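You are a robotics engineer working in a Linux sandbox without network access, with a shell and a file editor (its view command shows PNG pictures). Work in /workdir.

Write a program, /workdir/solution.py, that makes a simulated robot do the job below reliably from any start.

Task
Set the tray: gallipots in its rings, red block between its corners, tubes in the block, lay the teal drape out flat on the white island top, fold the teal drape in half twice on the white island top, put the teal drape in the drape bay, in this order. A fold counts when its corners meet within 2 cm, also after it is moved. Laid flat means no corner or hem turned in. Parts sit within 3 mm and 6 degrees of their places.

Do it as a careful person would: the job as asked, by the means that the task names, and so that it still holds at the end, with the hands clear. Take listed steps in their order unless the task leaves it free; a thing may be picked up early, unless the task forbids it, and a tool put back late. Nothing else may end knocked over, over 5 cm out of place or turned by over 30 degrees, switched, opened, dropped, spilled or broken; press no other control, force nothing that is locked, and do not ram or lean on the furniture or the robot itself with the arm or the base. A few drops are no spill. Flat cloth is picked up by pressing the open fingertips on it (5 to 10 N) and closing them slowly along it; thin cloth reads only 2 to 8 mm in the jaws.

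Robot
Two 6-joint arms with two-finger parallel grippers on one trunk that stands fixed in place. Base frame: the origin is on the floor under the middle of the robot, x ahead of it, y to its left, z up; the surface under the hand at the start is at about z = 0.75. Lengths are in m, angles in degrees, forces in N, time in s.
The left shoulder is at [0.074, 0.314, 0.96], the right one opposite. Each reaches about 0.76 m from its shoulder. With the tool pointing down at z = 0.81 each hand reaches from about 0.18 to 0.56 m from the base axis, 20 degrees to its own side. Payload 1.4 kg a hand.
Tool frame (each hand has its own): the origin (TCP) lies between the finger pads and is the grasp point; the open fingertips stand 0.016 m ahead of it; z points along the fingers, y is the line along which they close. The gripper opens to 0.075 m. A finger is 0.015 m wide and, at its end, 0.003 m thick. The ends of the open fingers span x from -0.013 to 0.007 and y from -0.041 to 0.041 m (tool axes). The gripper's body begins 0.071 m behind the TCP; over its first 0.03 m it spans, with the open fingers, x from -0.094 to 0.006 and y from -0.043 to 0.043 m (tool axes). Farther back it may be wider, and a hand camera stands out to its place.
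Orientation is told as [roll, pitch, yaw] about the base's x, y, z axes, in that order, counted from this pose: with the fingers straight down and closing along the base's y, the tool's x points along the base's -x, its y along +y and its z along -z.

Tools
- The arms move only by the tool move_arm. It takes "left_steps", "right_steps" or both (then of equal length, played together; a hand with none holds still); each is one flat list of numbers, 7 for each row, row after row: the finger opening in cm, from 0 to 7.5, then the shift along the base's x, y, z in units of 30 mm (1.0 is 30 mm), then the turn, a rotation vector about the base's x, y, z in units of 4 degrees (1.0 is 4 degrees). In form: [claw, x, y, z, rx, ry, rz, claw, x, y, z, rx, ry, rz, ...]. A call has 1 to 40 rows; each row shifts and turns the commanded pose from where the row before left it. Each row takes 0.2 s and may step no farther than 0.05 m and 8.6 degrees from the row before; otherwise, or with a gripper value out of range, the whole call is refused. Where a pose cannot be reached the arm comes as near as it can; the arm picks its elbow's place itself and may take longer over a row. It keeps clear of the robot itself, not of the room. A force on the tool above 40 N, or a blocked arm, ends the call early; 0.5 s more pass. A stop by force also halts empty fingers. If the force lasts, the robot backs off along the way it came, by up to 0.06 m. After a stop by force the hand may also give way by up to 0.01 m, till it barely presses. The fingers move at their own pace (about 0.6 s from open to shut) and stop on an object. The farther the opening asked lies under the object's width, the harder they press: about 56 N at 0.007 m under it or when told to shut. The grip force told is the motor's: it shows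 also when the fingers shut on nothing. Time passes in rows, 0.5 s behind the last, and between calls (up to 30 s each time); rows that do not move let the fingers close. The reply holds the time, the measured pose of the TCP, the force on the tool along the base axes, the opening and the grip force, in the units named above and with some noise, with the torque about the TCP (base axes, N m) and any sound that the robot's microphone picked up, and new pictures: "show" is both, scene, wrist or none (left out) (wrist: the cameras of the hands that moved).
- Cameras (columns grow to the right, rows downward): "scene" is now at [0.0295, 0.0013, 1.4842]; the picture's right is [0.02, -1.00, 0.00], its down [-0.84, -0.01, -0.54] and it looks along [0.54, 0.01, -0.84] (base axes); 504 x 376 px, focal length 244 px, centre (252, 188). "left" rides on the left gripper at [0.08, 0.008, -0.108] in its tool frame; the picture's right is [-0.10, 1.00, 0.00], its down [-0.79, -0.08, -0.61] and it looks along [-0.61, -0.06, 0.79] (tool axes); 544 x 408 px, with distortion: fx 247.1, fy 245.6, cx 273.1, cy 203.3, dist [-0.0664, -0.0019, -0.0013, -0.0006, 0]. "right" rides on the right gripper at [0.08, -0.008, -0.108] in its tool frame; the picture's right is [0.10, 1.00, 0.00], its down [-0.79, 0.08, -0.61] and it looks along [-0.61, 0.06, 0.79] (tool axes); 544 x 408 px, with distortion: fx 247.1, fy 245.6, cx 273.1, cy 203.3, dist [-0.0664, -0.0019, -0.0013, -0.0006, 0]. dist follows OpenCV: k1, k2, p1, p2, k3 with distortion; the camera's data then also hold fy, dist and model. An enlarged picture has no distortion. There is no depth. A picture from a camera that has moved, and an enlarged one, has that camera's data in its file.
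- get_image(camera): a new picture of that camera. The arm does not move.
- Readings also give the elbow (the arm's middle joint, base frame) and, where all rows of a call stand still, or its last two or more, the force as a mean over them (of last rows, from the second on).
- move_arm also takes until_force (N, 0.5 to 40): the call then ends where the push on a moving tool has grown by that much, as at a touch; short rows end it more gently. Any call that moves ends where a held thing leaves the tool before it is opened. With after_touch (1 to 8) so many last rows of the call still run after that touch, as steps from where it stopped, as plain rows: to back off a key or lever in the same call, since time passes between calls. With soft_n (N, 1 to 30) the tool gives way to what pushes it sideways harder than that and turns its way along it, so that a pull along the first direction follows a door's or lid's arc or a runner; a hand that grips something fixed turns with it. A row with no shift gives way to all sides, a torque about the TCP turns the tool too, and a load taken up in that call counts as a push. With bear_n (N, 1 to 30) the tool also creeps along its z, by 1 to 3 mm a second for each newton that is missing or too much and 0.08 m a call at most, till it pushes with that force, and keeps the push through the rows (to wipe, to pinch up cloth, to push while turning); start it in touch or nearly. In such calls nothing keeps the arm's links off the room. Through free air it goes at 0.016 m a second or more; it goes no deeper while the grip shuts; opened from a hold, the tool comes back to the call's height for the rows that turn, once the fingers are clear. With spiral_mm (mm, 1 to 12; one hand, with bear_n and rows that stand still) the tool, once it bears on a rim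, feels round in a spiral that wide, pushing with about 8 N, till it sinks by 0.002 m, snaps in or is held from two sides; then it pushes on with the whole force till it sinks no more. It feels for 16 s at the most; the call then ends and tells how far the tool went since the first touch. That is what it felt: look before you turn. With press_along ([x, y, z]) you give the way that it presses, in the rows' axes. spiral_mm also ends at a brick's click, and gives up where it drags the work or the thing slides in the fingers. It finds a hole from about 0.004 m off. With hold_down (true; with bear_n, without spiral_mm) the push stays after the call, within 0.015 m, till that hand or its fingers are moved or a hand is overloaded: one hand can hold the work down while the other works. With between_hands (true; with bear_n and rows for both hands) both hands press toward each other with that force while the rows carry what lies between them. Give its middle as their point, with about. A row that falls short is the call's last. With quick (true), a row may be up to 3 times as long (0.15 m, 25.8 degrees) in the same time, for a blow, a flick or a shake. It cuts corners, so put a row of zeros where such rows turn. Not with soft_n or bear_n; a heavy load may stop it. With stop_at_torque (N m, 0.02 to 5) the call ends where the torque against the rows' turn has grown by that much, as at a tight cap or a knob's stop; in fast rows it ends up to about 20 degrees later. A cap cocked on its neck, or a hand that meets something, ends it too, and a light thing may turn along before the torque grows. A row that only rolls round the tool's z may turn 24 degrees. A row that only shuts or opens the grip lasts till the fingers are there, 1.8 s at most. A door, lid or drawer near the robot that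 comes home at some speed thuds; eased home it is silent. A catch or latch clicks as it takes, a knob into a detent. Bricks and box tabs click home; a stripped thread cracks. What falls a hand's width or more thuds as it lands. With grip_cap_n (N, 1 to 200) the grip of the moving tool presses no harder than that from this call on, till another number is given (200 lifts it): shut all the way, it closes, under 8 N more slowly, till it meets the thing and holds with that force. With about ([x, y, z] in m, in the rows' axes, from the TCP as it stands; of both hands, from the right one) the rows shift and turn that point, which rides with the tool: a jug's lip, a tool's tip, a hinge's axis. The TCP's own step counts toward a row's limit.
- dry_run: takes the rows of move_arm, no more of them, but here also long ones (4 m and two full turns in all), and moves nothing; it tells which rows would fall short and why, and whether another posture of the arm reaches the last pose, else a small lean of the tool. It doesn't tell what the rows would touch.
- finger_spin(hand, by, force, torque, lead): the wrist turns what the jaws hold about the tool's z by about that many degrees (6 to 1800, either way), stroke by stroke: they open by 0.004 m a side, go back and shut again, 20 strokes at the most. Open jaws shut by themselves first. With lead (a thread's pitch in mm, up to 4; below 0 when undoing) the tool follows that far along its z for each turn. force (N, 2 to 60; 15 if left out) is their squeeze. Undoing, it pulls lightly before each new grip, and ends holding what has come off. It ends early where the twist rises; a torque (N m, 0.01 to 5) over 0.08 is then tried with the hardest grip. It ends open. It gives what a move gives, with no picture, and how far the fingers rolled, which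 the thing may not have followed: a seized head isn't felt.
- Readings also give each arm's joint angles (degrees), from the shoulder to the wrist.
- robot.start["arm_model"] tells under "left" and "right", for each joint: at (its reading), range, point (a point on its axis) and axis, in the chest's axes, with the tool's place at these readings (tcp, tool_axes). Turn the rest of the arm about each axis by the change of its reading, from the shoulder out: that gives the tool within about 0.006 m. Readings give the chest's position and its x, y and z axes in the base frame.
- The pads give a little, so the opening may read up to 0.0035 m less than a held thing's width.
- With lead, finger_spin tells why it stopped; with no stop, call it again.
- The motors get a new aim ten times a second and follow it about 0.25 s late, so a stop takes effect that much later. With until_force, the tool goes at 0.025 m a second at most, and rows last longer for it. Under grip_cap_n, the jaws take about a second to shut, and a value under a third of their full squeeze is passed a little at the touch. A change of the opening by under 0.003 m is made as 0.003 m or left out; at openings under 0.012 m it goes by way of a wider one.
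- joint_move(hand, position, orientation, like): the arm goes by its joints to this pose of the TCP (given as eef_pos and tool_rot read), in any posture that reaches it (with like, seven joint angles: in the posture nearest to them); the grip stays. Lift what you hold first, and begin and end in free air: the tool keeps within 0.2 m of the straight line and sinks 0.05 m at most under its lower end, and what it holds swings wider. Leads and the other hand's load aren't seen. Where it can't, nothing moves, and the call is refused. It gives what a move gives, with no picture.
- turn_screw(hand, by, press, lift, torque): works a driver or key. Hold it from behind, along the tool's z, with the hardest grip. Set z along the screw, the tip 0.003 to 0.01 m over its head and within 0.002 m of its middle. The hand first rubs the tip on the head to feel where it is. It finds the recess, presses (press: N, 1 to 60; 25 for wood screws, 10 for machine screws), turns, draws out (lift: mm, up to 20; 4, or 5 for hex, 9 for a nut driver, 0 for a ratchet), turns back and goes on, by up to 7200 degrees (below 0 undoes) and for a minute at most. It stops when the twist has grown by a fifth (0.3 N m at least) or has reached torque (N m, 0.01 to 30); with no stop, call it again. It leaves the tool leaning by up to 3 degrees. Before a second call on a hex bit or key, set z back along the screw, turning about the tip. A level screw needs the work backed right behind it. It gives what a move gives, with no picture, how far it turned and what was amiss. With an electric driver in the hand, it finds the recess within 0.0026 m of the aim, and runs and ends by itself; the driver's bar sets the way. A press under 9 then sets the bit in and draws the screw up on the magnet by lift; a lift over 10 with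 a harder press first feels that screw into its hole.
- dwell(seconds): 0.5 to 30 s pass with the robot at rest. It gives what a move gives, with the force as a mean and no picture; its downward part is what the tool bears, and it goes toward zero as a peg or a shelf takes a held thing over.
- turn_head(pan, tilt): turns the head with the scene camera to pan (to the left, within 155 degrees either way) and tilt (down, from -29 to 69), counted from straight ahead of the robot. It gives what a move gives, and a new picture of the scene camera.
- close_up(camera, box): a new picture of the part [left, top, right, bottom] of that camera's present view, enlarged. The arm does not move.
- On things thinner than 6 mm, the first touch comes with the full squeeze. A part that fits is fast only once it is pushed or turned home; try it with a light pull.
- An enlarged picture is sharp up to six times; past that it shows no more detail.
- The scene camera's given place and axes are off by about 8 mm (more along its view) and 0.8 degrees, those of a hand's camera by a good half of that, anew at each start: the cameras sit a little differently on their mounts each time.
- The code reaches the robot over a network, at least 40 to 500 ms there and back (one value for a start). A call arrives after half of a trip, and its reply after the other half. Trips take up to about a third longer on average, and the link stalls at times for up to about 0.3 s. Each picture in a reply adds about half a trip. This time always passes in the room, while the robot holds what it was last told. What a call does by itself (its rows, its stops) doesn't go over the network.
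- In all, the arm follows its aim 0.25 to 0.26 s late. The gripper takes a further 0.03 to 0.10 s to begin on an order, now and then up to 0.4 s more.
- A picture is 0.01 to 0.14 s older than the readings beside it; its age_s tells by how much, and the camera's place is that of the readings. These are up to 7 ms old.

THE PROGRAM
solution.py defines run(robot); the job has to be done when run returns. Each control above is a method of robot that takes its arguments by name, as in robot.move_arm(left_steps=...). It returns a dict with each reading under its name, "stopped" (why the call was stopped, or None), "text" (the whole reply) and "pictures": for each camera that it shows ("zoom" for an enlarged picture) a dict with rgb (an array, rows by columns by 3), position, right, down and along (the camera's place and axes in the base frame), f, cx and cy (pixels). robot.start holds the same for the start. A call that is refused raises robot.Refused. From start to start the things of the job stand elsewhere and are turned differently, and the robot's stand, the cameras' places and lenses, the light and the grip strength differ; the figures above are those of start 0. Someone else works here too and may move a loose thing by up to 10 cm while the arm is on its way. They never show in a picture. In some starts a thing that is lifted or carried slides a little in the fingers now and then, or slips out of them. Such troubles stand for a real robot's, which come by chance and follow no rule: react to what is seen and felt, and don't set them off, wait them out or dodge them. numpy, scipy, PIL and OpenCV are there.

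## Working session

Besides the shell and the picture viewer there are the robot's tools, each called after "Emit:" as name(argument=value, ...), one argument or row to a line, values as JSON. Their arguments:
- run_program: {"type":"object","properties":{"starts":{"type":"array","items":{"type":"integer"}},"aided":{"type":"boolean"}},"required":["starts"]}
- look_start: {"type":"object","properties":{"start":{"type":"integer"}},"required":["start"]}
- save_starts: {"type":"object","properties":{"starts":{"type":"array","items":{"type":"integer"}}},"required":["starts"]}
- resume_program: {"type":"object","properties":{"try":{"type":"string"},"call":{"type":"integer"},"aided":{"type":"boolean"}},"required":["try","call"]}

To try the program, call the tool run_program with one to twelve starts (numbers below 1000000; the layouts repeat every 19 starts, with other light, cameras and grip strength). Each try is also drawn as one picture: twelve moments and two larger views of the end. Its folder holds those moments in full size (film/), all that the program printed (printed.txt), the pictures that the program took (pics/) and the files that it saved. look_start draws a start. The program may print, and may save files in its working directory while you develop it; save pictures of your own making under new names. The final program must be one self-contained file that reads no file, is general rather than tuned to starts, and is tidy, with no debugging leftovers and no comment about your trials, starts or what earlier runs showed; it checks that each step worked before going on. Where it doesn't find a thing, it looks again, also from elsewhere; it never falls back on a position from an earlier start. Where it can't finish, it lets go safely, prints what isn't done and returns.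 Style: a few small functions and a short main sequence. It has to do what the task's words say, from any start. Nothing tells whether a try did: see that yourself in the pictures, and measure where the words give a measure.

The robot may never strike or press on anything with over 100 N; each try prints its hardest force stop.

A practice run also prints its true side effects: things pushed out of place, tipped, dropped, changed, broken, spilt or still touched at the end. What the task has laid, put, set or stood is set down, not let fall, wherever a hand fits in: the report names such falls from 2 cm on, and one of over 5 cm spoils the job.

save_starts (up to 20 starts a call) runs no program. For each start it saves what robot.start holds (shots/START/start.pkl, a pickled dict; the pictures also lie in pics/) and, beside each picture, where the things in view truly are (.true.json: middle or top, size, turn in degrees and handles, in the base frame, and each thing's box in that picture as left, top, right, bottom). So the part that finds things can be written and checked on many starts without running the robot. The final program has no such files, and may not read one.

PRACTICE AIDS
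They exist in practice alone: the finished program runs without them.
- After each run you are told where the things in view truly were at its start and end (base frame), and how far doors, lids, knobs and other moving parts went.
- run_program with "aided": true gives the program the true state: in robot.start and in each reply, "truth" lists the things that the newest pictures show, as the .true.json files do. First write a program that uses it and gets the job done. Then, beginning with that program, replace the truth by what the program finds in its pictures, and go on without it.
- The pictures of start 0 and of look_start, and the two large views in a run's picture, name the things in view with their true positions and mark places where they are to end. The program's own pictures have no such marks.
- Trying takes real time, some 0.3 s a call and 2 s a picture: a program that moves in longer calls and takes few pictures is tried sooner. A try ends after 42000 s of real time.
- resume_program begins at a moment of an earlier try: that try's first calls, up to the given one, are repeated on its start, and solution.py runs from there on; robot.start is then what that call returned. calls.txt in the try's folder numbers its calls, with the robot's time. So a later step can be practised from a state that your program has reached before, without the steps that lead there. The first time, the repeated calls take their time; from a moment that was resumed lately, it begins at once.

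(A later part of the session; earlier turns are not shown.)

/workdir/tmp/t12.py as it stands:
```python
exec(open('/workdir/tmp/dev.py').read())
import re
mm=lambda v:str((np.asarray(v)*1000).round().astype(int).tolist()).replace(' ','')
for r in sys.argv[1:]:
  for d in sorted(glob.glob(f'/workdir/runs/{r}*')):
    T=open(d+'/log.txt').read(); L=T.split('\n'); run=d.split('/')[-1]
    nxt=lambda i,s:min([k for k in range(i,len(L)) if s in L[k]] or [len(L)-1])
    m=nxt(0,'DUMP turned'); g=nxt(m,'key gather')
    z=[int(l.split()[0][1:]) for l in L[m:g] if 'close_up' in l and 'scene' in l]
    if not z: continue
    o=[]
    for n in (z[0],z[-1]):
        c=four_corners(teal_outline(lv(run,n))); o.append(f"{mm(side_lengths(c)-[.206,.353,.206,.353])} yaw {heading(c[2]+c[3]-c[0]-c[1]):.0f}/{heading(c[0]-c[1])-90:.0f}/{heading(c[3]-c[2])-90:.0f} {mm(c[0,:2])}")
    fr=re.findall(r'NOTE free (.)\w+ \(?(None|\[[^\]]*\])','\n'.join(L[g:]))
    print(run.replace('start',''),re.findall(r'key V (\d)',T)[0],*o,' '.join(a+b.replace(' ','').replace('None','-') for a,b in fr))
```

View /workdir/tmp/m.png

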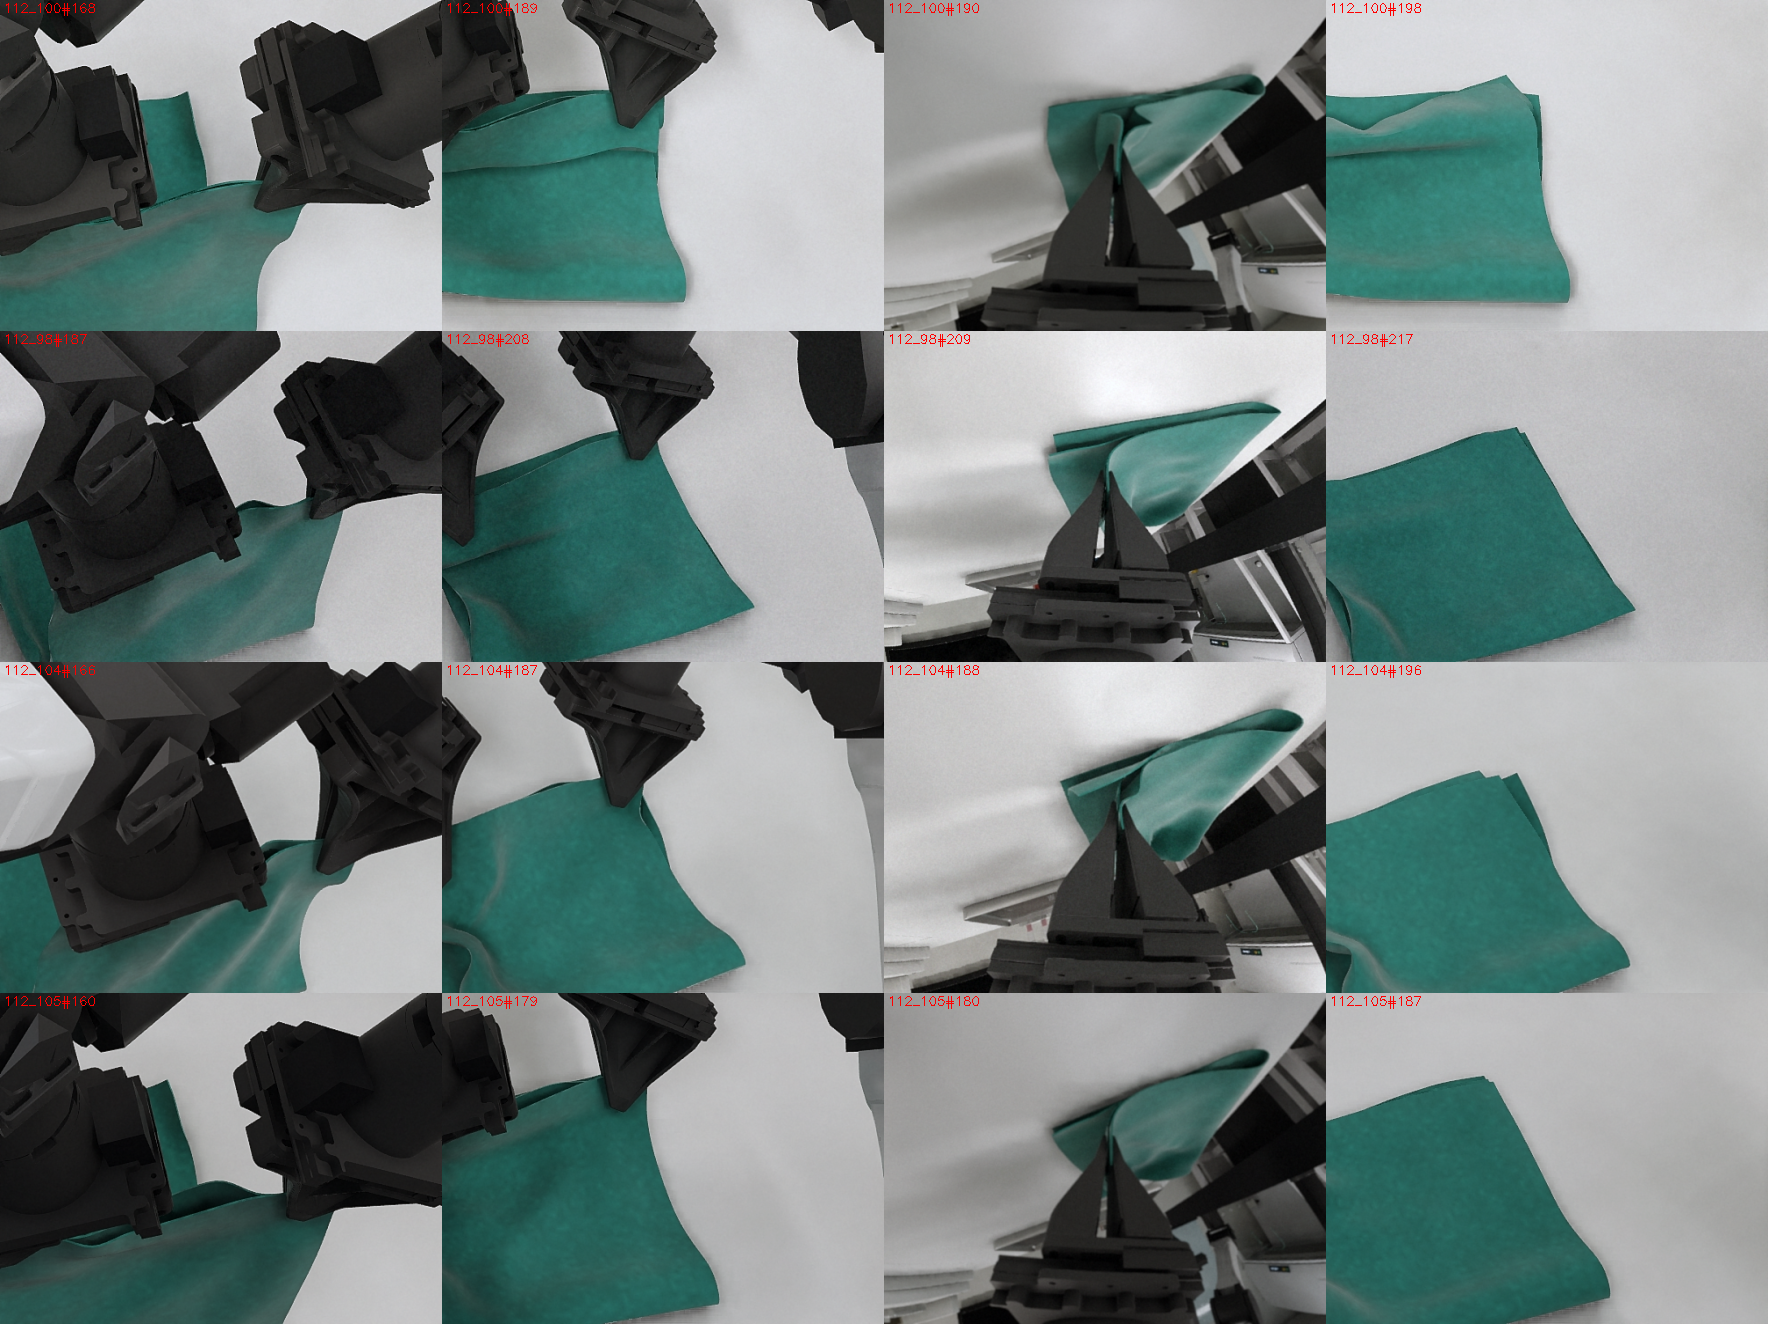

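```bash
cd /workdir && python3 tmp/t15.py 112; cat tmp/t15.py | head -30; cat tmp/st.py; grep -n "" runs/112_start100/log.txt | sed -n '/key traced l/,/PEEKZ/p' | cut -c1-170 | head -70
```

```text
112_100 [163,47,40](42,54) 6,-8,12 | 3,-5,12 | 3,-6,11 | 2,-7,2 | 2,-7,2   C: -15,18 | -15,21 | -10,14
112_101 [168,41,40](42,54) 8,-9,14 | 6,4,12 | 7,6,13 | 6,6,3 | 2,6,1   C: -15,11 | -14,17 | -10,6
112_102 [169,43,40](42,54) 8,-6,16 | 5,3,16 | 9,13,15 | 7,12,6 | 4,12,1   C: -10,16 | -7,28 | -5,14
112_103 [158,41,40](42,54) 9,-7,16 | 6,-8,15 | 6,-9,14 | 5,-9,2 | 4,-10,0   C: -10,27 | -9,33 | -5,21
112_104 [181,32,40](42,54) 6,0,16 | -2,14,14 | -1,14,15 | 2,14,13 | -5,12,5   C: -9,3 | -9,4 | -2,0
112_105 [178,49,40](42,54) 6,-9,12 | 3,7,10 | 4,8,11 | 3,7,5 | 1,9,1   C: -11,9 | -10,17 | -5,5
112_94 [183,45,40](42,54) 7,-6,13 | 3,6,10 | 3,5,12 | 2,4,3 | 0,5,2   C: -10,6 | -10,8 | -4,3
112_95 [168,52,40](42,54) 11,-10,11 | 7,-2,9 | 7,1,9 | 9,1,4 | 4,3,0   C: -16,13 | -16,16 | -13,6
112_96 [181,49,40](42,54) 9,-3,16 | 4,5,13 | 4,5,13 | 3,3,3 | 2,3,1   C: -10,8 | -10,11 | -4,5
112_97 [164,42,46](42,54) 11,-12,13 | 7,-6,12 | 7,-8,12 | 5,-7,-1 | 4,-7,-2   C: -11,10 | -9,19 | -6,7
112_98 [167,53,40](42,54) 9,7,18 | 8,6,17 | 18,40,35 | 26,45,22 | 19,46,20   C: -15,16 | -15,16 | -15,10
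# B and C movement through the right hand's entry
exec(open('/workdir/tmp/dev.py').read())
import re
f=lambda v:','.join(str(int(round(x*1000))) for x in v)
for r in sys.argv[1:]:
  for d in sorted(glob.glob(f'/workdir/runs/{r}*')):
    L=open(d+'/log.txt').read().split('\n'); run=d.split('/')[-1]
    nxt=lambda i,s:min([k for k in range(i,len(L)) if s in L[k]] or [len(L)-1])
    g=nxt(0,'key gather'); t=nxt(0,'NOTE trace r')
    try: ns=[max(int(l.split()[0][1:]) for l in L[:g] if 'get_image' in l),int(L[t-1].split()[1])]+[int(L[nxt(t,k)].split()[1]) for k in('PEEKE','PEEKC','PEEKW')]
    except Exception: continue
    cs=[np.array(lv(run,n).d['truth']['teal drape'][0]['own_corners']) for n in ns]
    print(run.replace('start',''),L[nxt(t,'trace in')][14:].replace(' ',''),' | '.join(f(c[1]-c[2]) for c in cs),'  C:',' | '.join(f((c[2]-cs[0][2])[:2]) for c in cs[1:4]))
import sys,glob,re
for d in sorted(glob.glob(f'/workdir/runs/{sys.argv[1]}*'),key=lambda s:int(s.split('start')[1])):
    T=open(d+'/log.txt').read(); o=[]
    for name,v,m in re.findall(r'NOTE (?:key )?(fold_once|turned|fold_again|fold_strip|p|s|h|c|b) (\[\[.*\]\]) max (\d+)',T):
        v=eval(v); o.append(f"{name[-4:]} "+' '.join(f'{a[0]},{a[1]}' for a in v)+f' ={m}')
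    print(d.split('start')[1],'|'.join(o),re.findall(r'key bay (.*)',T))
228:NOTE key traced l 0.0024
229:#165 close_up t=None {'camera': 'left', 'box': [191, 130, 359, 255]}
230:PEEKW 165
231:#166 get_image t=None {'camera': 'scene'} taken
232:DRAPE [[760, -275, 768], [464, -262, 807], [462, -256, 814], [761, -272, 752]] {'top_z': 0.828, 'lies_open': 0.44}
233:NOTE t [[-1, -3, 16], [2, -6, -7]] max 16
234:#167 move_arm t=328.5 | l n=24 at [ 0.2935 -0.0834  0.9083] err [ 2.1 -3.2 -0.8][ 0.2  0.4 -0.4 -0.5  0.4 -0. ] F[-0.9 -1.9  2.5] w=0.0024 g=58.2 | r n=24 at [ 0.2925
235:#168 close_up t=None {'camera': 'scene', 'box': [267, 170, 351, 233]}
236:PEEKS 168
237:#169 get_image t=None {'camera': 'right'} taken
238:NOTE free right None
239:#170 get_image t=None {'camera': 'left'} taken
240:NOTE free left None
241:#171 move_arm t=330.8 | l n=6 at [ 0.3473 -0.0946  0.8694] err [ 2.4 -4.9  3.6][ 0.1  0.  -0.6 -0.5 -0.2 -0. ] F[-3.7  3.1 -0.2] w=0.0024 g=58.1 | r n=6 at [ 0.3633 -
242:#172 get_image t=None {'camera': 'right'} taken
243:NOTE free right ([-8, 15], [-1, -7])
244:#173 get_image t=None {'camera': 'left'} taken
245:NOTE free left None
246:#174 move_arm t=332.4 | l n=3 at [ 0.3723 -0.0804  0.8382] err [ 2.3 -3.8  1.2][-0.  -0.2  0.3 -1.4 -0.4 -0.1] F[ 0.  -1.5  2.4] w=0.0024 g=57.9 | r n=3 at [ 0.3867 -
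247:#175 get_image t=None {'camera': 'right'} taken
248:NOTE free right ([0, 0], [-1, -6])
249:#176 get_image t=None {'camera': 'left'} taken
250:NOTE free left ([2, -4], [8, 186])
251:#177 move_arm t=334.7 | l n=6 at [ 0.3953 -0.0833  0.7849] err [ 0.5 -2.4  2.6][ 0.1 -0.4  0.3 -0.6 -0.2  0.3] F[-7.7  5.4  0.7] w=0.0024 g=58.3 | r n=6 at [ 0.4096 -
252:#178 move_arm t=335.5 | l n=1 at [ 0.3954 -0.0842  0.7806] err [ 0.1 -1.  -1.6][-0.   0.7 -0.9  0.5 -0.3 -0.1] F[-5.5  3.5  1.6] w=0.0024 g=57.7 
253:#179 move_arm t=337.5 | l n=7 at [ 0.3968 -0.0859  0.7711] err [ 1.5 -2.7  0.8][ 0.1  0.1 -0.4 -0.3  0.   0.1] F[ 0.7 -0.9  6.2] w=0.0024 g=57.9 
254:#180 move_arm t=338.5 | l n=2 at [ 0.3951 -0.0831  0.782 ] err [-0.1  0.2 -2.9][-0.1  0.8 -0.8  0.5 -0.3 -0. ] F[ 0.  -0.1 -2.3] w=0.0024 g=57.9 
255:NOTE free left ([-1, 1], [7, 192])
256:#181 get_image t=None {'camera': 'left'} taken
257:NOTE free left None
258:PEEKF 181
259:#182 move_arm t=339.5 | r n=1 at [ 0.4101 -0.2366  0.7804] err [0.4 0.8 1.3][-0.1 -0.  -0.2  0.2 -0.5  0.1] F[-2.3  0.4  1.5] w=0.0024 g=57.6 
260:#183 move_arm t=341.7 | r n=7 at [ 0.4088 -0.2351  0.772 ] err [-0.9  2.3  4.9][ 0.3 -0.8  0.4  0.4 -0.3 -0.1] F[-1.8 -0.2  6.6] w=0.0024 g=58.1 
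261:#184 move_arm t=342.7 | r n=1 at [ 0.4044 -0.2367  0.7725] err [-5.2  0.7 -6.7][-0.1  1.1  0.4 -0.  -0.5  0.1] F[-1.   0.7 -1.4] w=0.0024 g=57.7 
262:#185 move_arm t=344.7 | r n=7 at [ 0.4113 -0.2357  0.7665] err [ 1.6  1.7 -0.6][ 0.2  0.1 -0.2 -0.2 -0.1 -0.1] F[-4.3  2.   4.3] w=0.0024 g=58.0 
263:#186 move_arm t=345.7 | r n=2 at [ 0.408  -0.2362  0.7747] err [-1.6  1.2 -7.3][ 0.1  1.5 -0.5  0.  -0.2  0. ] F[-0.1 -0.8 -1.6] w=0.0024 g=57.5 
264:NOTE free right ([0, -3], [4, 0])
265:#187 get_image t=None {'camera': 'right'} taken
266:NOTE free right ([-4, -13], [0, -13])
267:PEEKF 187
268:#188 move_arm t=347.0 | l n=2 at [ 0.4155 -0.0876  0.7824] err [ 2.7 -6.6 -0.1][ 0.   0.6 -0.9 -0.9 -0.9  0.1] F[ 6.7 -7.9 -0.7] w=0.0024 g=58.5 | r n=2 at [ 0.4233 -
269:#189 close_up t=None {'camera': 'scene', 'box': [267, 170, 351, 233]}
270:PEEKM 189
271:#190 get_image t=None {'camera': 'right'} taken
272:PEEKR 190
273:#191 move_arm t=348.1 | l n=1 at [ 0.4144 -0.087   0.7841] err [ 1.7 -6.3  1.7][ 0.2  0.1 -0.3 -1.  -0.5 -0. ] F[ 0.5 -2.7  0.1] w=0.0024 g=58.0 | r n=1 at [ 0.4234 -
274:#192 move_arm t=349.0 | l n=1 at [ 0.4141 -0.086   0.7848] err [ 1.4 -5.3  2.3][ 0.2 -0.5  0.6 -1.6 -0.3  0. ] F[ 0.7 -2.8 -0.7] w=0.0024 g=58.2 | r n=1 at [ 0.4241 -
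275:#193 get_image t=None {'camera': 'scene'} taken
276:DRAPE [[453, -268, 754], [433, -261, 801], [433, -253, 805], [453, -258, 751]] {'top_z': 0.819, 'lies_open': 0.24}
277:NOTE release [([412, -93, 771], 'took', [14, 23], 'z', [-0.1, -0.44, -0.89], 'y', [0.99, -0.06, -0.08]), ([418, -239, 771], 'took', [14, 23], 'z', [-0.37, 0.45, -0.81
278:#194 move_arm t=355.1 | l n=2 at [ 0.4124 -0.0872  0.7853] err [-0.3 -6.5  2.8][ 0.3 -0.4  0.3 -1.3 -0.7 -0. ] F[-3.6  1.8 -0.7] w=0.0203 g=0.0 | r n=2 at [ 0.4231 -0
279:#195 move_arm t=358.3 | l n=10 at [ 0.4387 -0.0655  0.8513] err [-3.4 20.7 -1.8][-1.3 -3.4  6.2 -0.9  0.4 -1.3] F[-3.4  1.3 -2.3] w=0.0403 g=0.0 | r n=10 at [ 0.4511 
280:#196 move_arm t=363.9 | r n=25 at [ 0.1713 -0.5292  0.9409] err [1.3 0.8 0.9][ 0.8 -0.4  0.2 -0.1  0.8  0.3] F[ 2.3 -1.9  0. ] w=0.0395 g=0.1 
281:#197 move_arm t=370.0 | l n=27 at [0.1802 0.5329 0.9622] err [ 9.4  2.1 22.2][ 3.2 -0.4 -4.8  3.7  2.8  1.8] F[2.8 3.3 0.4] w=0.0403 g=0.1 
282:#198 close_up t=None {'camera': 'scene', 'box': [267, 170, 351, 233]}
283:PEEKZ 198
```

```bash
cd /workdir && cat tmp/vm.py; cat tmp/dev.py; cat dev/d0.py dev/e45.py
```

```text
# vm.py cols scale run:n run:n ... (n may be 'z' for all scene zooms after call 24, 'last')
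exec(open('/workdir/tmp/dev.py').read())
cols,sc=int(sys.argv[1]),float(sys.argv[2]); ims=[]
for a in sys.argv[3:]:
    run,ns=a.split(':'); run=glob.glob(f'/workdir/runs/{run.replace("_","_start")}')[0].split('/')[-1]
    for n in ns.split(','):
        V=views(run)
        if n=='z': L=[k for k in V if k>24 and lv(run,k).d['side'] is None and lv(run,k).lens[0,0]>300]
        elif n=='w': L=[k for k in V if k>24 and lv(run,k).d['side']]
        elif n[0]=='-': L=[V[int(n)]]
        else: L=[int(n)]
        for k in L:
            im=cv2.resize(bgr(lv(run,k)),None,fx=sc,fy=sc,interpolation=cv2.INTER_AREA); cv2.putText(im,f'{a.split(":")[0]}#{k}',(3,12),0,0.42,(0,0,255)); ims.append(im)
tile(ims,cols)
import sys,glob,pickle,numpy as np,cv2
np.set_printoptions(precision=4,suppress=True,linewidth=200)
src=''.join(open(f).read() for f in sorted(glob.glob('/workdir/dev/p[0-9]_*.py')))
exec(compile(src,'sol','exec'),globals())
def lv(run,n,true=True):
    d=pickle.load(open(f'/workdir/runs/{run}/view_{n:03d}.pkl','rb'))
    v=View(d['picture'],lambda c:d['pose'],d.get('cast',np.ones(3))); v.d=d
    return v
def bgr(v): return np.clip(v.rgb[...,::-1],0,255).astype(np.uint8).copy()
def tile(ims,cols,out='/workdir/tmp/m.png'):
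    h=max(i.shape[0] for i in ims); w=max(i.shape[1] for i in ims); rows=-(-len(ims)//cols)
    M=np.zeros((rows*h,cols*w,3),np.uint8)
    for k,im in enumerate(ims):
        if im.ndim==2: im=np.dstack([im]*3)
        r,c=divmod(k,cols); M[r*h:r*h+im.shape[0],c*w:c*w+im.shape[1]]=im
    cv2.imwrite(out,M)
def dots(im,px,col=(0,0,255),sc=1,r=0):
    for p in np.reshape(px,(-1,2)):
        q=(p+0.5)*sc-0.5
        if r: cv2.circle(im,(int(round(q[0])),int(round(q[1]))),r,col,1)
        elif 0<=round(q[1])<im.shape[0] and 0<=round(q[0])<im.shape[1]: im[int(round(q[1])),int(round(q[0]))]=col
    return im

def mkarm(d):
    d=dict(obstacles=np.zeros((0,4)))|d
    a=Arm.__new__(Arm); a.__dict__.update(d); return a
def arm_of(v): return mkarm(v.d['state'][0 if v.d['side']=='left' else 1])
def views(run): return sorted(int(f.split('_')[-1][:-4]) for f in glob.glob(f'/workdir/runs/{run}/view_*.pkl'))
FREE=[None]; P={}
def V(name,default): return P.get(name,default)
NAMES={GALLIPOT:'steel gallipot',BLOCK:'red tube block',TUBE:'flushing tube'}
def check(part,tray,pose):
    if not TRUTH: return
    O=level(np.array(TRUTH['transfer tray'][0]['centre'])+[-0.1277,-0.0012,0],FLOOR); c=placed(np.linalg.inv(tray)@pose,UP*part.size[2]/2)
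    if part is TUBE: O=np.array(TRUTH['red tube block'][0]['centre'])-UP*0.014-CORNERS
    t=min(TRUTH[NAMES[part]],key=lambda t:np.linalg.norm(t['centre']-O-c))
    log('NOTE    true-est',((t['centre']-O-c)*1000).round(1),'tilt',t['tilt'])
def failed():
    import traceback; e=sys.exc_info()[1]; log('NOTE FAILED',repr(e),[(fr.name,fr.lineno) for fr in traceback.extract_tb(e.__traceback__)])
def guarded(f):
    def run(robot):
        try: f(robot)
        except Exception: failed()
    return run
def mm(v): return (np.asarray(v)*1000).round().astype(int).tolist()
FOUR=((0,3),(1,3),(2,3)); TWO=((0,3),(1,2))
def pairs(rig,name,ps=TWO):
    if not TRUTH: return
    c=corners(rig); log('NOTE',name,[mm(c[a]-c[b]) for a,b in ps],'max',int(1000*max(np.linalg.norm(c[a]-c[b]) for a,b in (ps if len(ps)==2 else [(i,j) for i in range(4) for j in range(i)]))))
def note_free(hold,corner,free):
    if not TRUTH: return
    c=np.array(TRUTH['teal drape'][0]['own_corners']); true=c[np.linalg.norm(c-free[hold],axis=1).argmin()]
    log('NOTE free',hold.arm.side,None if corner is None else (mm((corner-free[hold])[:2]),mm((corner-true)[:2])))
def note_release(rig,ends):
    if TRUTH: corners(rig)
    f=FREE[0]; FREE[0]=None
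    log('NOTE release',[(mm(h.tip-(f[h] if f else 0)),'took',mm([h.taken,h.reach]),'z',h.arm.pose[:3,2].round(2).tolist(),'y',h.arm.pose[:3,1].round(2).tolist()) for h in ends])
def peek(rig,arm):
    if TRUTH: log('PEEKW',rig.zoom(placed(arm.pose,[[0,0.06,0.05],[0,-0.06,0.05],[0,0,-0.03]]),arm).n)
def hang(rig):
    if TRUTH:
        c=corners(rig); m=c[:2].mean(0); log('NOTE key hang',mm(c[:2,2]-TOP),'C',mm(c[2]-level(c[1],TOP)),'D',mm(c[3]-level(c[0],TOP))); log('PEEKH',_N[0])
def stage(rig,tray,name):
    name='turned' if name=='turn_strip' else name
    ps=dict(lay_flat=((0,1),(3,2)),fold_once=TWO,turned=TWO,fold_again=FOUR,fold_strip=FOUR,stow=FOUR).get(name)
    if ps:
        if name=='stow': survey_drape(rig)
        if name!='lay_flat': log('PEEK',_N[0])
        pairs(None,name,ps)
    dump(rig,name,tray=tray)
def set_tubes(rig,tray):
    for arm in rig.arms: arm.obstacles = np.vstack([rim_balls(tray), *(part.balls(tray @ frame(place)) for part, place in PLACES)]) + [0, 0, 0, 0.003]
def resumed(robot):
    rig,st=restore(robot); return rig,st['tray'],st['name']
def chain(rig,tray,*steps):
    for f in steps: f(rig,tray); stage(rig,tray,f.__name__)
LAYOUTS={0: [0.434, -0.245], 1: [0.413, -0.225], 2: [0.353, -0.274], 3: [0.429, -0.178], 4: [0.443, -0.259], 5: [0.461, -0.187], 6: [0.432, -0.176], 7: [0.428, -0.198], 8: [0.418, -0.247], 9: [0.462, -0.344], 10: [0.485, -0.261], 11: [0.469, -0.171], 12: [0.436, -0.18], 13: [0.36, -0.146], 14: [0.379, -0.332], 15: [0.414, -0.339], 16: [0.407, -0.274], 17: [0.376, -0.252], 18: [0.411, -0.253]}
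def layout(robot):
    c=np.array([t for t in robot.start['truth'] if t['name']=='teal drape'][0]['centre'][:2])
    return min(LAYOUTS,key=lambda k:np.linalg.norm(c-LAYOUTS[k]))
main=run; run=guarded(main)
JOB[0]=('x',set_tubes); P['play']=0.04
@guarded
def run(robot):
    if layout(robot)%2: P.update(turn_at=0.025)
    log('NOTE key V',len(P)); main(robot)
```

```bash
cd /workdir && python3 tmp/vm.py 4 0.8 112_100:166,169,172,175,187,170,173,176 112_105:160,161,164,167; ls runs/112_start105/view_1[5-7]* | xargs -n1 basename | tr '\n' ' '
```

```text
view_150.pkl view_153.pkl view_155.pkl view_157.pkl view_158.pkl view_160.pkl view_161.pkl view_162.pkl view_164.pkl view_165.pkl view_167.pkl view_168.pkl view_173.pkl view_177.pkl view_179.pkl 
```

View /workdir/tmp/m.png

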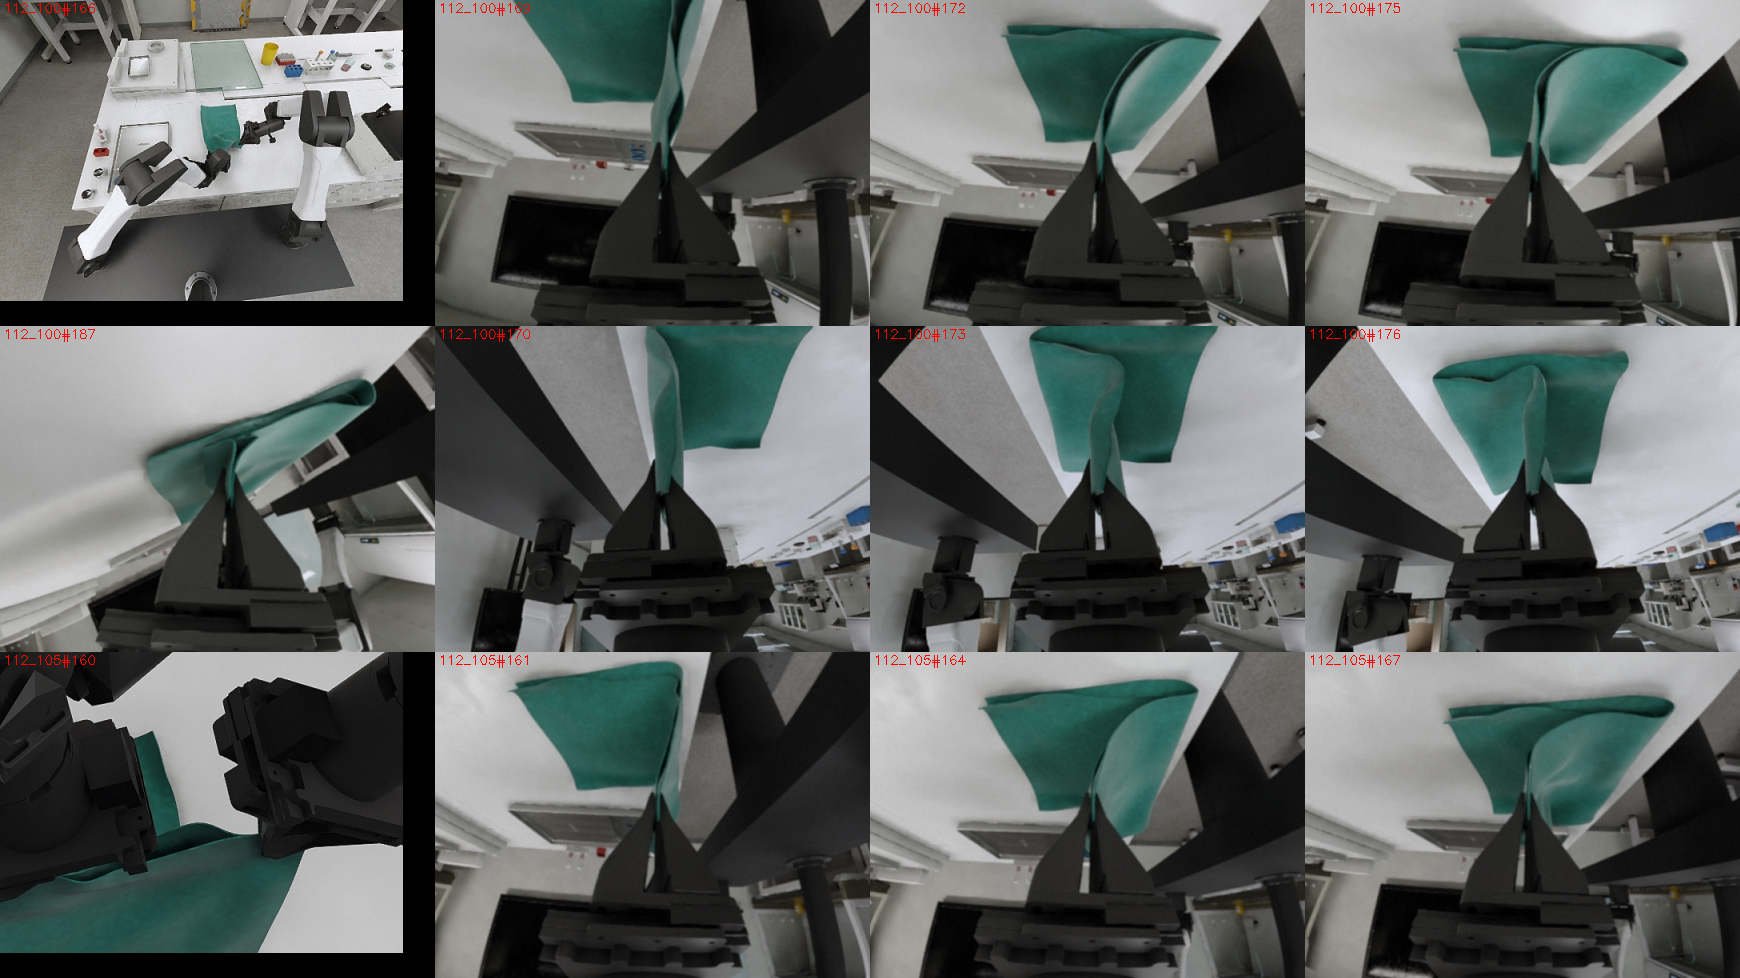

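```bash
cd /workdir && python3 tmp/vm.py 5 0.5 112_99:z; grep -n "" runs/112_start99/log.txt | sed -n '/NOTE fold_once/,$p' | cut -c1-330 | head -50
```

```text
122:NOTE fold_once [[4, -3, 17], [6, 8, 12]] max 17
123:DUMP fold_once at call 87
124:#88 turn_head t=187.1 {'pan': -6, 'tilt': 58}
125:#89 close_up t=None {'camera': 'scene', 'box': [235, 154, 364, 250]}
126:#90 move_arm t=194.9 | l n=31 at [ 0.3491 -0.1799  0.8039] err [ 0.2  0.5 -2. ][ 0.  -0.1  0.6 -0.7  0.4  0.3] F[-2.7  5.1  0.7] w=0.0048 g=0.1 
127:#91 move_arm t=196.2 | l n=2 at [ 0.3469 -0.1786  0.7752] err [-2.   1.8 -2.7][ 0.1  0.2 -0.   0.5 -0.   0.2] F[ 0.  -0.3  2. ] w=0.0048 g=0.2 
128:#92 move_arm t=198.5 | l n=7 at [ 0.3503 -0.1818  0.7681] err [ 1.3 -1.4  2.3][-0.  -0.3  0.4 -0.7  0.1 -0. ] F[-0.9  2.6  7.6] w=0.0041 g=0.9 
129:#93 move_arm t=204.0 | r n=23 at [ 0.4345 -0.3553  0.8052] err [ 0.4 -1.7 -2.4][ 0.4  2.3 -3.   2.9  1.5  0.8] F[-0.6 -0.5  1.1] w=0.003 g=0.1 
130:#94 move_arm t=205.3 | r n=2 at [ 0.4339 -0.356   0.7779] err [-0.2 -2.4 -1.7][ 0.1  1.7 -2.4  2.5  1.1  0.3] F[1.3 0.1 2.4] w=0.003 g=0.1 
131:#95 move_arm t=207.6 | r n=7 at [ 0.4333 -0.3542  0.7681] err [-0.7 -0.6  0.5][ 0.1  0.5 -1.   1.4  0.5 -0.1] F[-1.8  1.   2.1] w=0.003 g=0.0 
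132:#96 move_arm t=213.3 | l n=22 at [ 0.5252 -0.1231  0.7631] err [-6.  -6.1 -1.6][ 0.5 -0.4  1.4 -1.3 -0.9  0.5] F[-8.2  6.6  3.8] w=0.0041 g=0.3 | r n=22 at [ 0.3649 -0.188   0.7669] err [ 6.9 -5.1  0.9][-1.3  0.1  0.1 -1.6 -0.1 -0.8] F[ 1.5 -2.2  5.3] w=0.003 g=0.1 
133:#97 move_arm t=215.3 | l n=5 at [ 0.5235 -0.1196  0.803 ] err [-2.8  1.5 -4.5][ 0.1 -0.2  1.  -0.3  0.3 -0.1] F[ 8.9 -8.  -1.8] w=0.0041 g=0.1 | r n=5 at [ 0.3687 -0.1883  0.8109] err [ 0.4 -0.3 -2.5][-0.5  0.2  0.5 -1.1 -1.  -0.7] F[-1.6 -0.7 -0.7] w=0.003 g=0.1 
134:#98 move_arm t=218.8 | r n=13 at [ 0.1727 -0.532   0.9427] err [ 2.7 -2.   2.7][ 0.3  1.1 -1.8  1.3  0.   0.1] F[ 0.5  2.5 -2.9] w=0.003 g=0.1 
135:#99 move_arm t=225.5 | l n=29 at [0.1702 0.5307 0.9404] err [0.2 0.7 0.4][-0.1  0.1 -0.2  0.1 -0.  -0. ] F[2.6 4.1 0.1] w=0.0041 g=0.1 
136:PEEK 99
137:DRAPE [[686, -205, 763], [347, -291, 762], [339, -285, 751], [683, -197, 751]] {'top_z': 0.788, 'lies_open': 0.42}
138:NOTE turned [[3, -8, 12], [8, -6, 11]] max 14
139:DUMP turned at call 99
140:#100 turn_head t=226.9 {'pan': -6, 'tilt': 58}
141:#101 close_up t=None {'camera': 'scene', 'box': [215, 140, 344, 237]}
142:#102 move_arm t=231.8 | r n=16 at [ 0.501  -0.1652  0.8086] err [3.1 1.9 0.5][-0.2  1.9 -3.8  2.2 -0.9  0.3] F[1.3 0.3 0.1] w=0.0122 g=0.1 
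143:#103 move_arm t=233.1 | r n=2 at [ 0.4961 -0.1664  0.7813] err [-1.7  0.7  1.3][-0.1  0.5 -1.2  1.5 -0.8 -0.1] F[4.3 1.4 0.1] w=0.0122 g=0.0 
144:#104 move_arm t=235.3 | r n=7 at [ 0.4942 -0.1663  0.7667] err [-3.5  0.8 -1.3][ 0.   0.4 -0.3  0.8 -0.5  0.2] F[-1.6 -1.4  7. ] w=0.0122 g=0.6 
145:#105 move_arm t=239.4 | r n=15 at [ 0.5953 -0.1842  0.7692] err [ 0.9 -0.6  3.3][-0.3  0.3 -1.4  1.5 -0.4  0.6] F[1.8 1.  3.5] w=0.0122 g=0.0 
146:#106 move_arm t=241.2 | r n=4 at [ 0.5913 -0.1841  0.8105] err [-3.9  0.1 -3.7][-0.   0.6 -0.5  1.2 -0.4  0.2] F[ 0.  -0.4 -1.3] w=0.0122 g=0.0 
147:#107 move_arm t=245.7 | r n=18 at [ 0.1645 -0.5328  0.9381] err [-5.5 -2.7 -1.8][-1.   0.7 -0.2  0.2  0.3 -1.1] F[ 2.7 -2.3 -0.3] w=0.0122 g=0.0 
148:#108 turn_head t=247.1 {'pan': -6, 'tilt': 58}
149:#109 close_up t=None {'camera': 'scene', 'box': [225, 124, 341, 211]}
150:#110 turn_head t=249.2 {'pan': -6, 'tilt': 58}
151:#111 close_up t=None {'camera': 'scene', 'box': [225, 124, 341, 211]}
152:NOTE size [ 13.  -2.   3. -41.] 43
153:NOTE FAILED Failed('the first fold came apart as the drape was turned') [('run', 1889), ('attempt', 1877), ('fold_again', 1800), ('make_room', 1777), ('check_size', 1700)]
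154:#112 move_arm t=251.1 | r n=1 at [ 0.1613 -0.5341  0.9377] err [-3.2 -1.2 -0.2][-0.7  0.   0.   0.  -0.1 -0.6] F[ 2.6 -2.4  0.6] w=0.0122 g=0.2 
155:#113 move_arm t=252.2 | r n=1 at [ 0.1648 -0.5325  0.9389] err [-5.3 -2.4 -1. ][-1.   0.3 -0.   0.   0.2 -0.9] F[ 0.5 -4.4  1.4] w=0.0122 g=0.1 
156:#114 move_arm t=253.3 | l n=1 at [0.1694 0.5307 0.9402] err [-0.8  0.3 -0.2][-0.2 -0.   0.  -0.   0.  -0.1] F[2.1 1.  0. ] w=0.0041 g=0.0 
157:#115 move_arm t=254.4 | l n=1 at [0.1703 0.5313 0.9401] err [0.3 1.3 0.1][-0.1  0.2 -0.2 -0.1  0.   0. ] F[1.  2.  0.5] w=0.0041 g=0.1 
```

View /workdir/tmp/m.png

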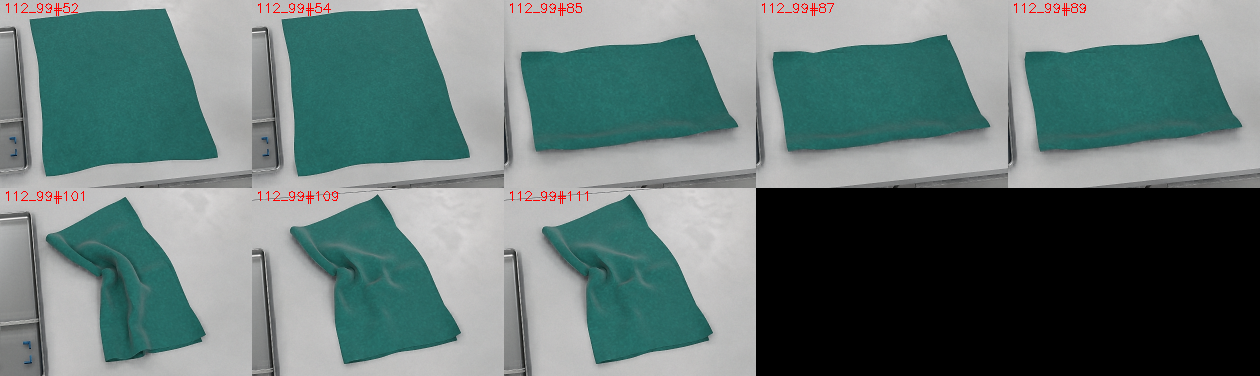

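```bash
cd /workdir && for r in 100 101 102 103 104 105 106; do python3 tmp/t12.py $r 2>/dev/null | cut -c1-100; done; ls runs | cut -d_ -f1 | uniq -c | tail -25 | tr '\n' ';'; cat tmp/t20.py
```

```text
100_37 1 [-33,12,-2,11] yaw 6/7/7 [310,-30] [-2,16,2,14] yaw 1/2/3 [444,-77] r[-7,37] l- r[3,2] l[0,
100_38 1 [-32,16,-4,6] yaw 2/2/5 [318,-9] [-12,28,-4,8] yaw -12/-12/-7 [450,-57] r[-14,3] l- r[-1,-1
100_41 2 [-36,19,-7,7] yaw 6/7/10 [305,26] [-6,23,-6,7] yaw 2/3/7 [430,-82] r[-6,27] l- r[3,-5] l[-1
100_46 1 [-1,1,-7,1] yaw 1/3/3 [322,6] [-2,3,-6,5] yaw -3/-0/-1 [420,-106] r[-14,15] l- r[2,3] l[15,
100_47 2 [-16,15,-8,8] yaw -3/-1/1 [324,-103] [-7,18,-7,14] yaw -7/-5/-4 [430,-126] r[-9,5] l- r[2,1
100_51 2 [-7,14,-2,1] yaw -1/-0/4 [324,55] [-8,18,-2,5] yaw -16/-16/-12 [451,-62] r[-12,0] l[10,-5] 
100_52 1 [-38,9,-7,7] yaw 3/5/5 [312,-124] [-16,12,-7,9] yaw 2/3/4 [402,-129] r[-29,39] l- r[4,1] l[
100_54 1 [-14,17,-3,-7] yaw -4/-4/3 [337,-1] [-13,20,-2,3] yaw -22/-23/-18 [473,-54] r[-3,5] l[1,4] 
100_55 2 [-10,15,-21,-6] yaw 0/-3/4 [330,8] [-11,16,-21,-3] yaw -5/-8/-2 [427,-97] r- l[1,-14] r[-8,
101_57 1 [-12,3,-15,4] yaw -0/0/-0 [323,6] [-12,11,-15,8] yaw -10/-11/-10 [444,-86] r[-6,9] l[-4,1] 
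101_58 2 [-5,13,-15,6] yaw 0/1/3 [316,2] [-6,28,-11,12] yaw -14/-12/-8 [441,-73] r[-5,15] l[-1,-8] r
101_59 1 [-1,15,-6,9] yaw -2/-1/1 [327,-44] [-1,17,-3,11] yaw -7/-5/-4 [437,-103] r[-11,20] l- r[3,0
101_61 1 [-18,8,-5,-3] yaw 6/7/10 [313,-65] [-17,25,-9,11] yaw -1/-1/3 [435,-84] r[-6,15] l- r[2,4] 
101_62 2 [-6,15,-9,2] yaw 2/1/5 [317,50] [-5,20,-8,10] yaw -6/-6/-3 [447,-89] r[-11,28] l- r[2,2] l[
101_63 1 [-4,7,-8,11] yaw -1/-0/-1 [320,49] [-4,11,-9,14] yaw -6/-5/-5 [439,-99] 
101_64 2 [-26,17,-7,8] yaw 3/3/6 [310,30] [-4,21,-9,9] yaw -5/-6/-2 [452,-69] r[-3,-2] l[3,-4] r[-4,
101_66 2 [-5,16,-13,8] yaw -1/0/3 [317,-102] [-5,21,-13,14] yaw -6/-5/-2 [424,-129] r[-11,36] l- r[3
101_67 1 [-4,10,-5,8] yaw -2/-0/0 [321,-52] [-6,15,-5,13] yaw -9/-8/-8 [447,-98] r- l[-3,0] r[-9,2] 
101_68 2 [-6,3,-1,8] yaw 1/4/3 [310,46] [-5,12,2,10] yaw -9/-5/-5 [435,-81] r[-13,16] l[7,-11] r[2,1
105_76 1 [-36,14,-5,12] yaw 2/6/6 [309,-88] [-6,22,-7,19] yaw -8/-7/-6 [442,-48] r- l- r- l- r[-11,5
105_77 2 [-3,6,-4,1] yaw -3/-0/1 [332,-63] [-15,23,-5,11] yaw -10/-10/-6 [419,-87] r[-4,13] l- r[0,0
105_78 1 [-33,11,-6,-14] yaw 5/4/11 [319,-112] [-12,28,-9,13] yaw -0/-1/3 [419,-96] r[1,-2] l[-2,1] 
105_79 2 [-3,23,-9,0] yaw 4/4/11 [308,-56] [-4,28,-11,11] yaw -9/-9/-4 [444,-49] r- l- r- l- r- l- l
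105_80 1 [-6,18,-9,2] yaw -1/-0/4 [329,-75] [-6,23,-9,17] yaw -14/-13/-11 [455,-76] r- l[4,-14] r[-1
105_81 2 [-43,21,-8,8] yaw 4/5/9 [309,-82] [-5,24,-11,13] yaw -7/-7/-3 [456,-41] r[-11,10] l- r[1,1]
105_82 1 [-22,27,-9,4] yaw -0/-1/5 [322,-59] [-8,31,-12,14] yaw -12/-13/-8 [455,-41] 
105_83 2 [-21,18,-6,7] yaw 1/2/6 [315,-61] [-6,22,-9,12] yaw -8/-7/-4 [448,-55] r[-3,28] l- r[-1,-1]
105_84 1 [-14,17,-7,3] yaw -2/-2/2 [327,-71] [-15,24,-3,12] yaw -10/-9/-6 [433,-83] r[-1,12] l- r[2,
105_85 2 [-3,15,-11,9] yaw -2/-1/1 [321,-101] [-3,18,-11,14] yaw -5/-3/-2 [425,-131] r[-15,20] l- r[
105_86 1 [-21,5,-5,4] yaw -2/-1/-1 [328,-82] [-6,7,-4,17] yaw -16/-14/-17 [460,-69] 
105_87 2 [-6,13,-4,2] yaw -1/0/3 [320,-46] [-6,21,-4,11] yaw -7/-5/-2 [423,-68] r[-7,15] l- r[1,1] l
106_76 1 [-6,12,-5,5] yaw -2/1/3 [324,-60] [-5,17,-4,12] yaw -4/-1/-0 [421,-100] r[-41,79] l- r[-1,2
106_79 2 [-8,17,-8,0] yaw 4/6/11 [303,-59] [-7,21,-8,10] yaw 1/3/6 [428,-74] r[-12,17] l- r[1,2] l[1
106_82 1 [-22,28,-8,9] yaw -2/-2/3 [318,-56] [-9,30,-4,12] yaw -2/-3/2 [444,-84] r[1,39] l- r[4,-1] 
106_84 1 [-12,11,-7,6] yaw -4/-2/-1 [325,-66] [-14,11,-2,10] yaw -4/-3/-2 [419,-102] r[3,34] l- r[3,
106_85 2 [-9,19,-11,6] yaw -5/-4/-0 [338,-94] [-11,21,-10,10] yaw -5/-4/-1 [433,-141] r[-12,30] l- r
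106_86 1 [-22,0,-4,9] yaw 2/7/4 [307,-101] [-1,1,-5,15] yaw 3/8/4 [427,-113] r[-21,40] l- r[3,0] l[-
106_88 1 [-8,21,-5,4] yaw -1/-2/3 [323,-45] [-12,23,-6,9] yaw 0/-0/4 [402,-95] r- l- r[8,15] l- r[2,
106_89 2 [-28,1,-1,-12] yaw 8/9/13 [317,-74] [-19,15,2,8] yaw 5/7/8 [409,-74] r- l- r[-10,8] l[13,4]
106_90 1 [-7,2,-13,2] yaw -2/1/1 [318,-101] [-7,3,-11,5] yaw -1/1/1 [399,-138] r[-17,29] l- r[4,4] l
106_91 2 [-6,13,-9,10] yaw -3/-1/0 [320,-95] [-5,18,-9,15] yaw -2/0/1 [399,-141] r[-20,12] l- r[3,0]
106_92 1 [-71,16,-4,1] yaw 7/9/12 [311,-117] [-38,5,-4,11] yaw 21/27/24 [407,-177] 
106_93 2 [-4,22,-8,9] yaw -2/-1/2 [321,-66] [-6,27,-7,14] yaw -1/0/4 [411,-109] r[-2,24] l- r[3,1] l
      1 088;      1 089;      1 090;      1 091;      1 092;     12 093;     10 094;     12 095;     10 096;     12 097;     12 098;     12 099;     12 100;     12 101;      1 102;      1 103;     12 104;     12 105;     12 106;      1 107;      1 108;      1 109;      1 110;      1 111;     12 112;exec(open('/workdir/tmp/dev.py').read())
V=lambda n,d:d; log=lambda *a:None
def mock(run,name):
    st=pickle.load(open(f'/workdir/runs/{run}/{name}.pkl','rb')); rig=Rig.__new__(Rig); rig.arms=[]
    for d in st['arms']:
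        a=Arm.__new__(Arm); a.__dict__.update(d); rig.arms.append(a)
    rig.left,rig.right=rig.arms; rig.gaps=[]
    def play(aims,openings=None,**k):
        rig.gaps.append(rig.clearance(aims))
        for a in aims: a.angles=a.aim=a.goal; a.told=a.forward(a.angles)[0]
    rig.play=play; rig.feel_top=lambda arm,pose,force: rig.move({arm:[pose]})
    return rig,st['tray'],st['n']
if __name__=='__main__':
  src=open('/workdir/dev/p5_drape.py').read(); src=src[src.index('def turn_strip'):src.index('def make_room')]
  for run in ('106_start92','106_start85','106_start82','106_start86','106_start88'):
    o=[]
    for pt in ('0.06, -0.125','0.03, -0.135','0.0, -0.14','-0.03, -0.145'):
        rig,tray,n=mock(run,'fold_once'); P=teal_outline(lv(run,n)); survey_drape=lambda rig:P
        exec(src.replace('0.06, -0.125',pt))
        try: turn_strip(rig,tray); o.append(round(min(rig.gaps)*1000))
        except Failed as e: o.append(str(e))
    print(run,o)
```

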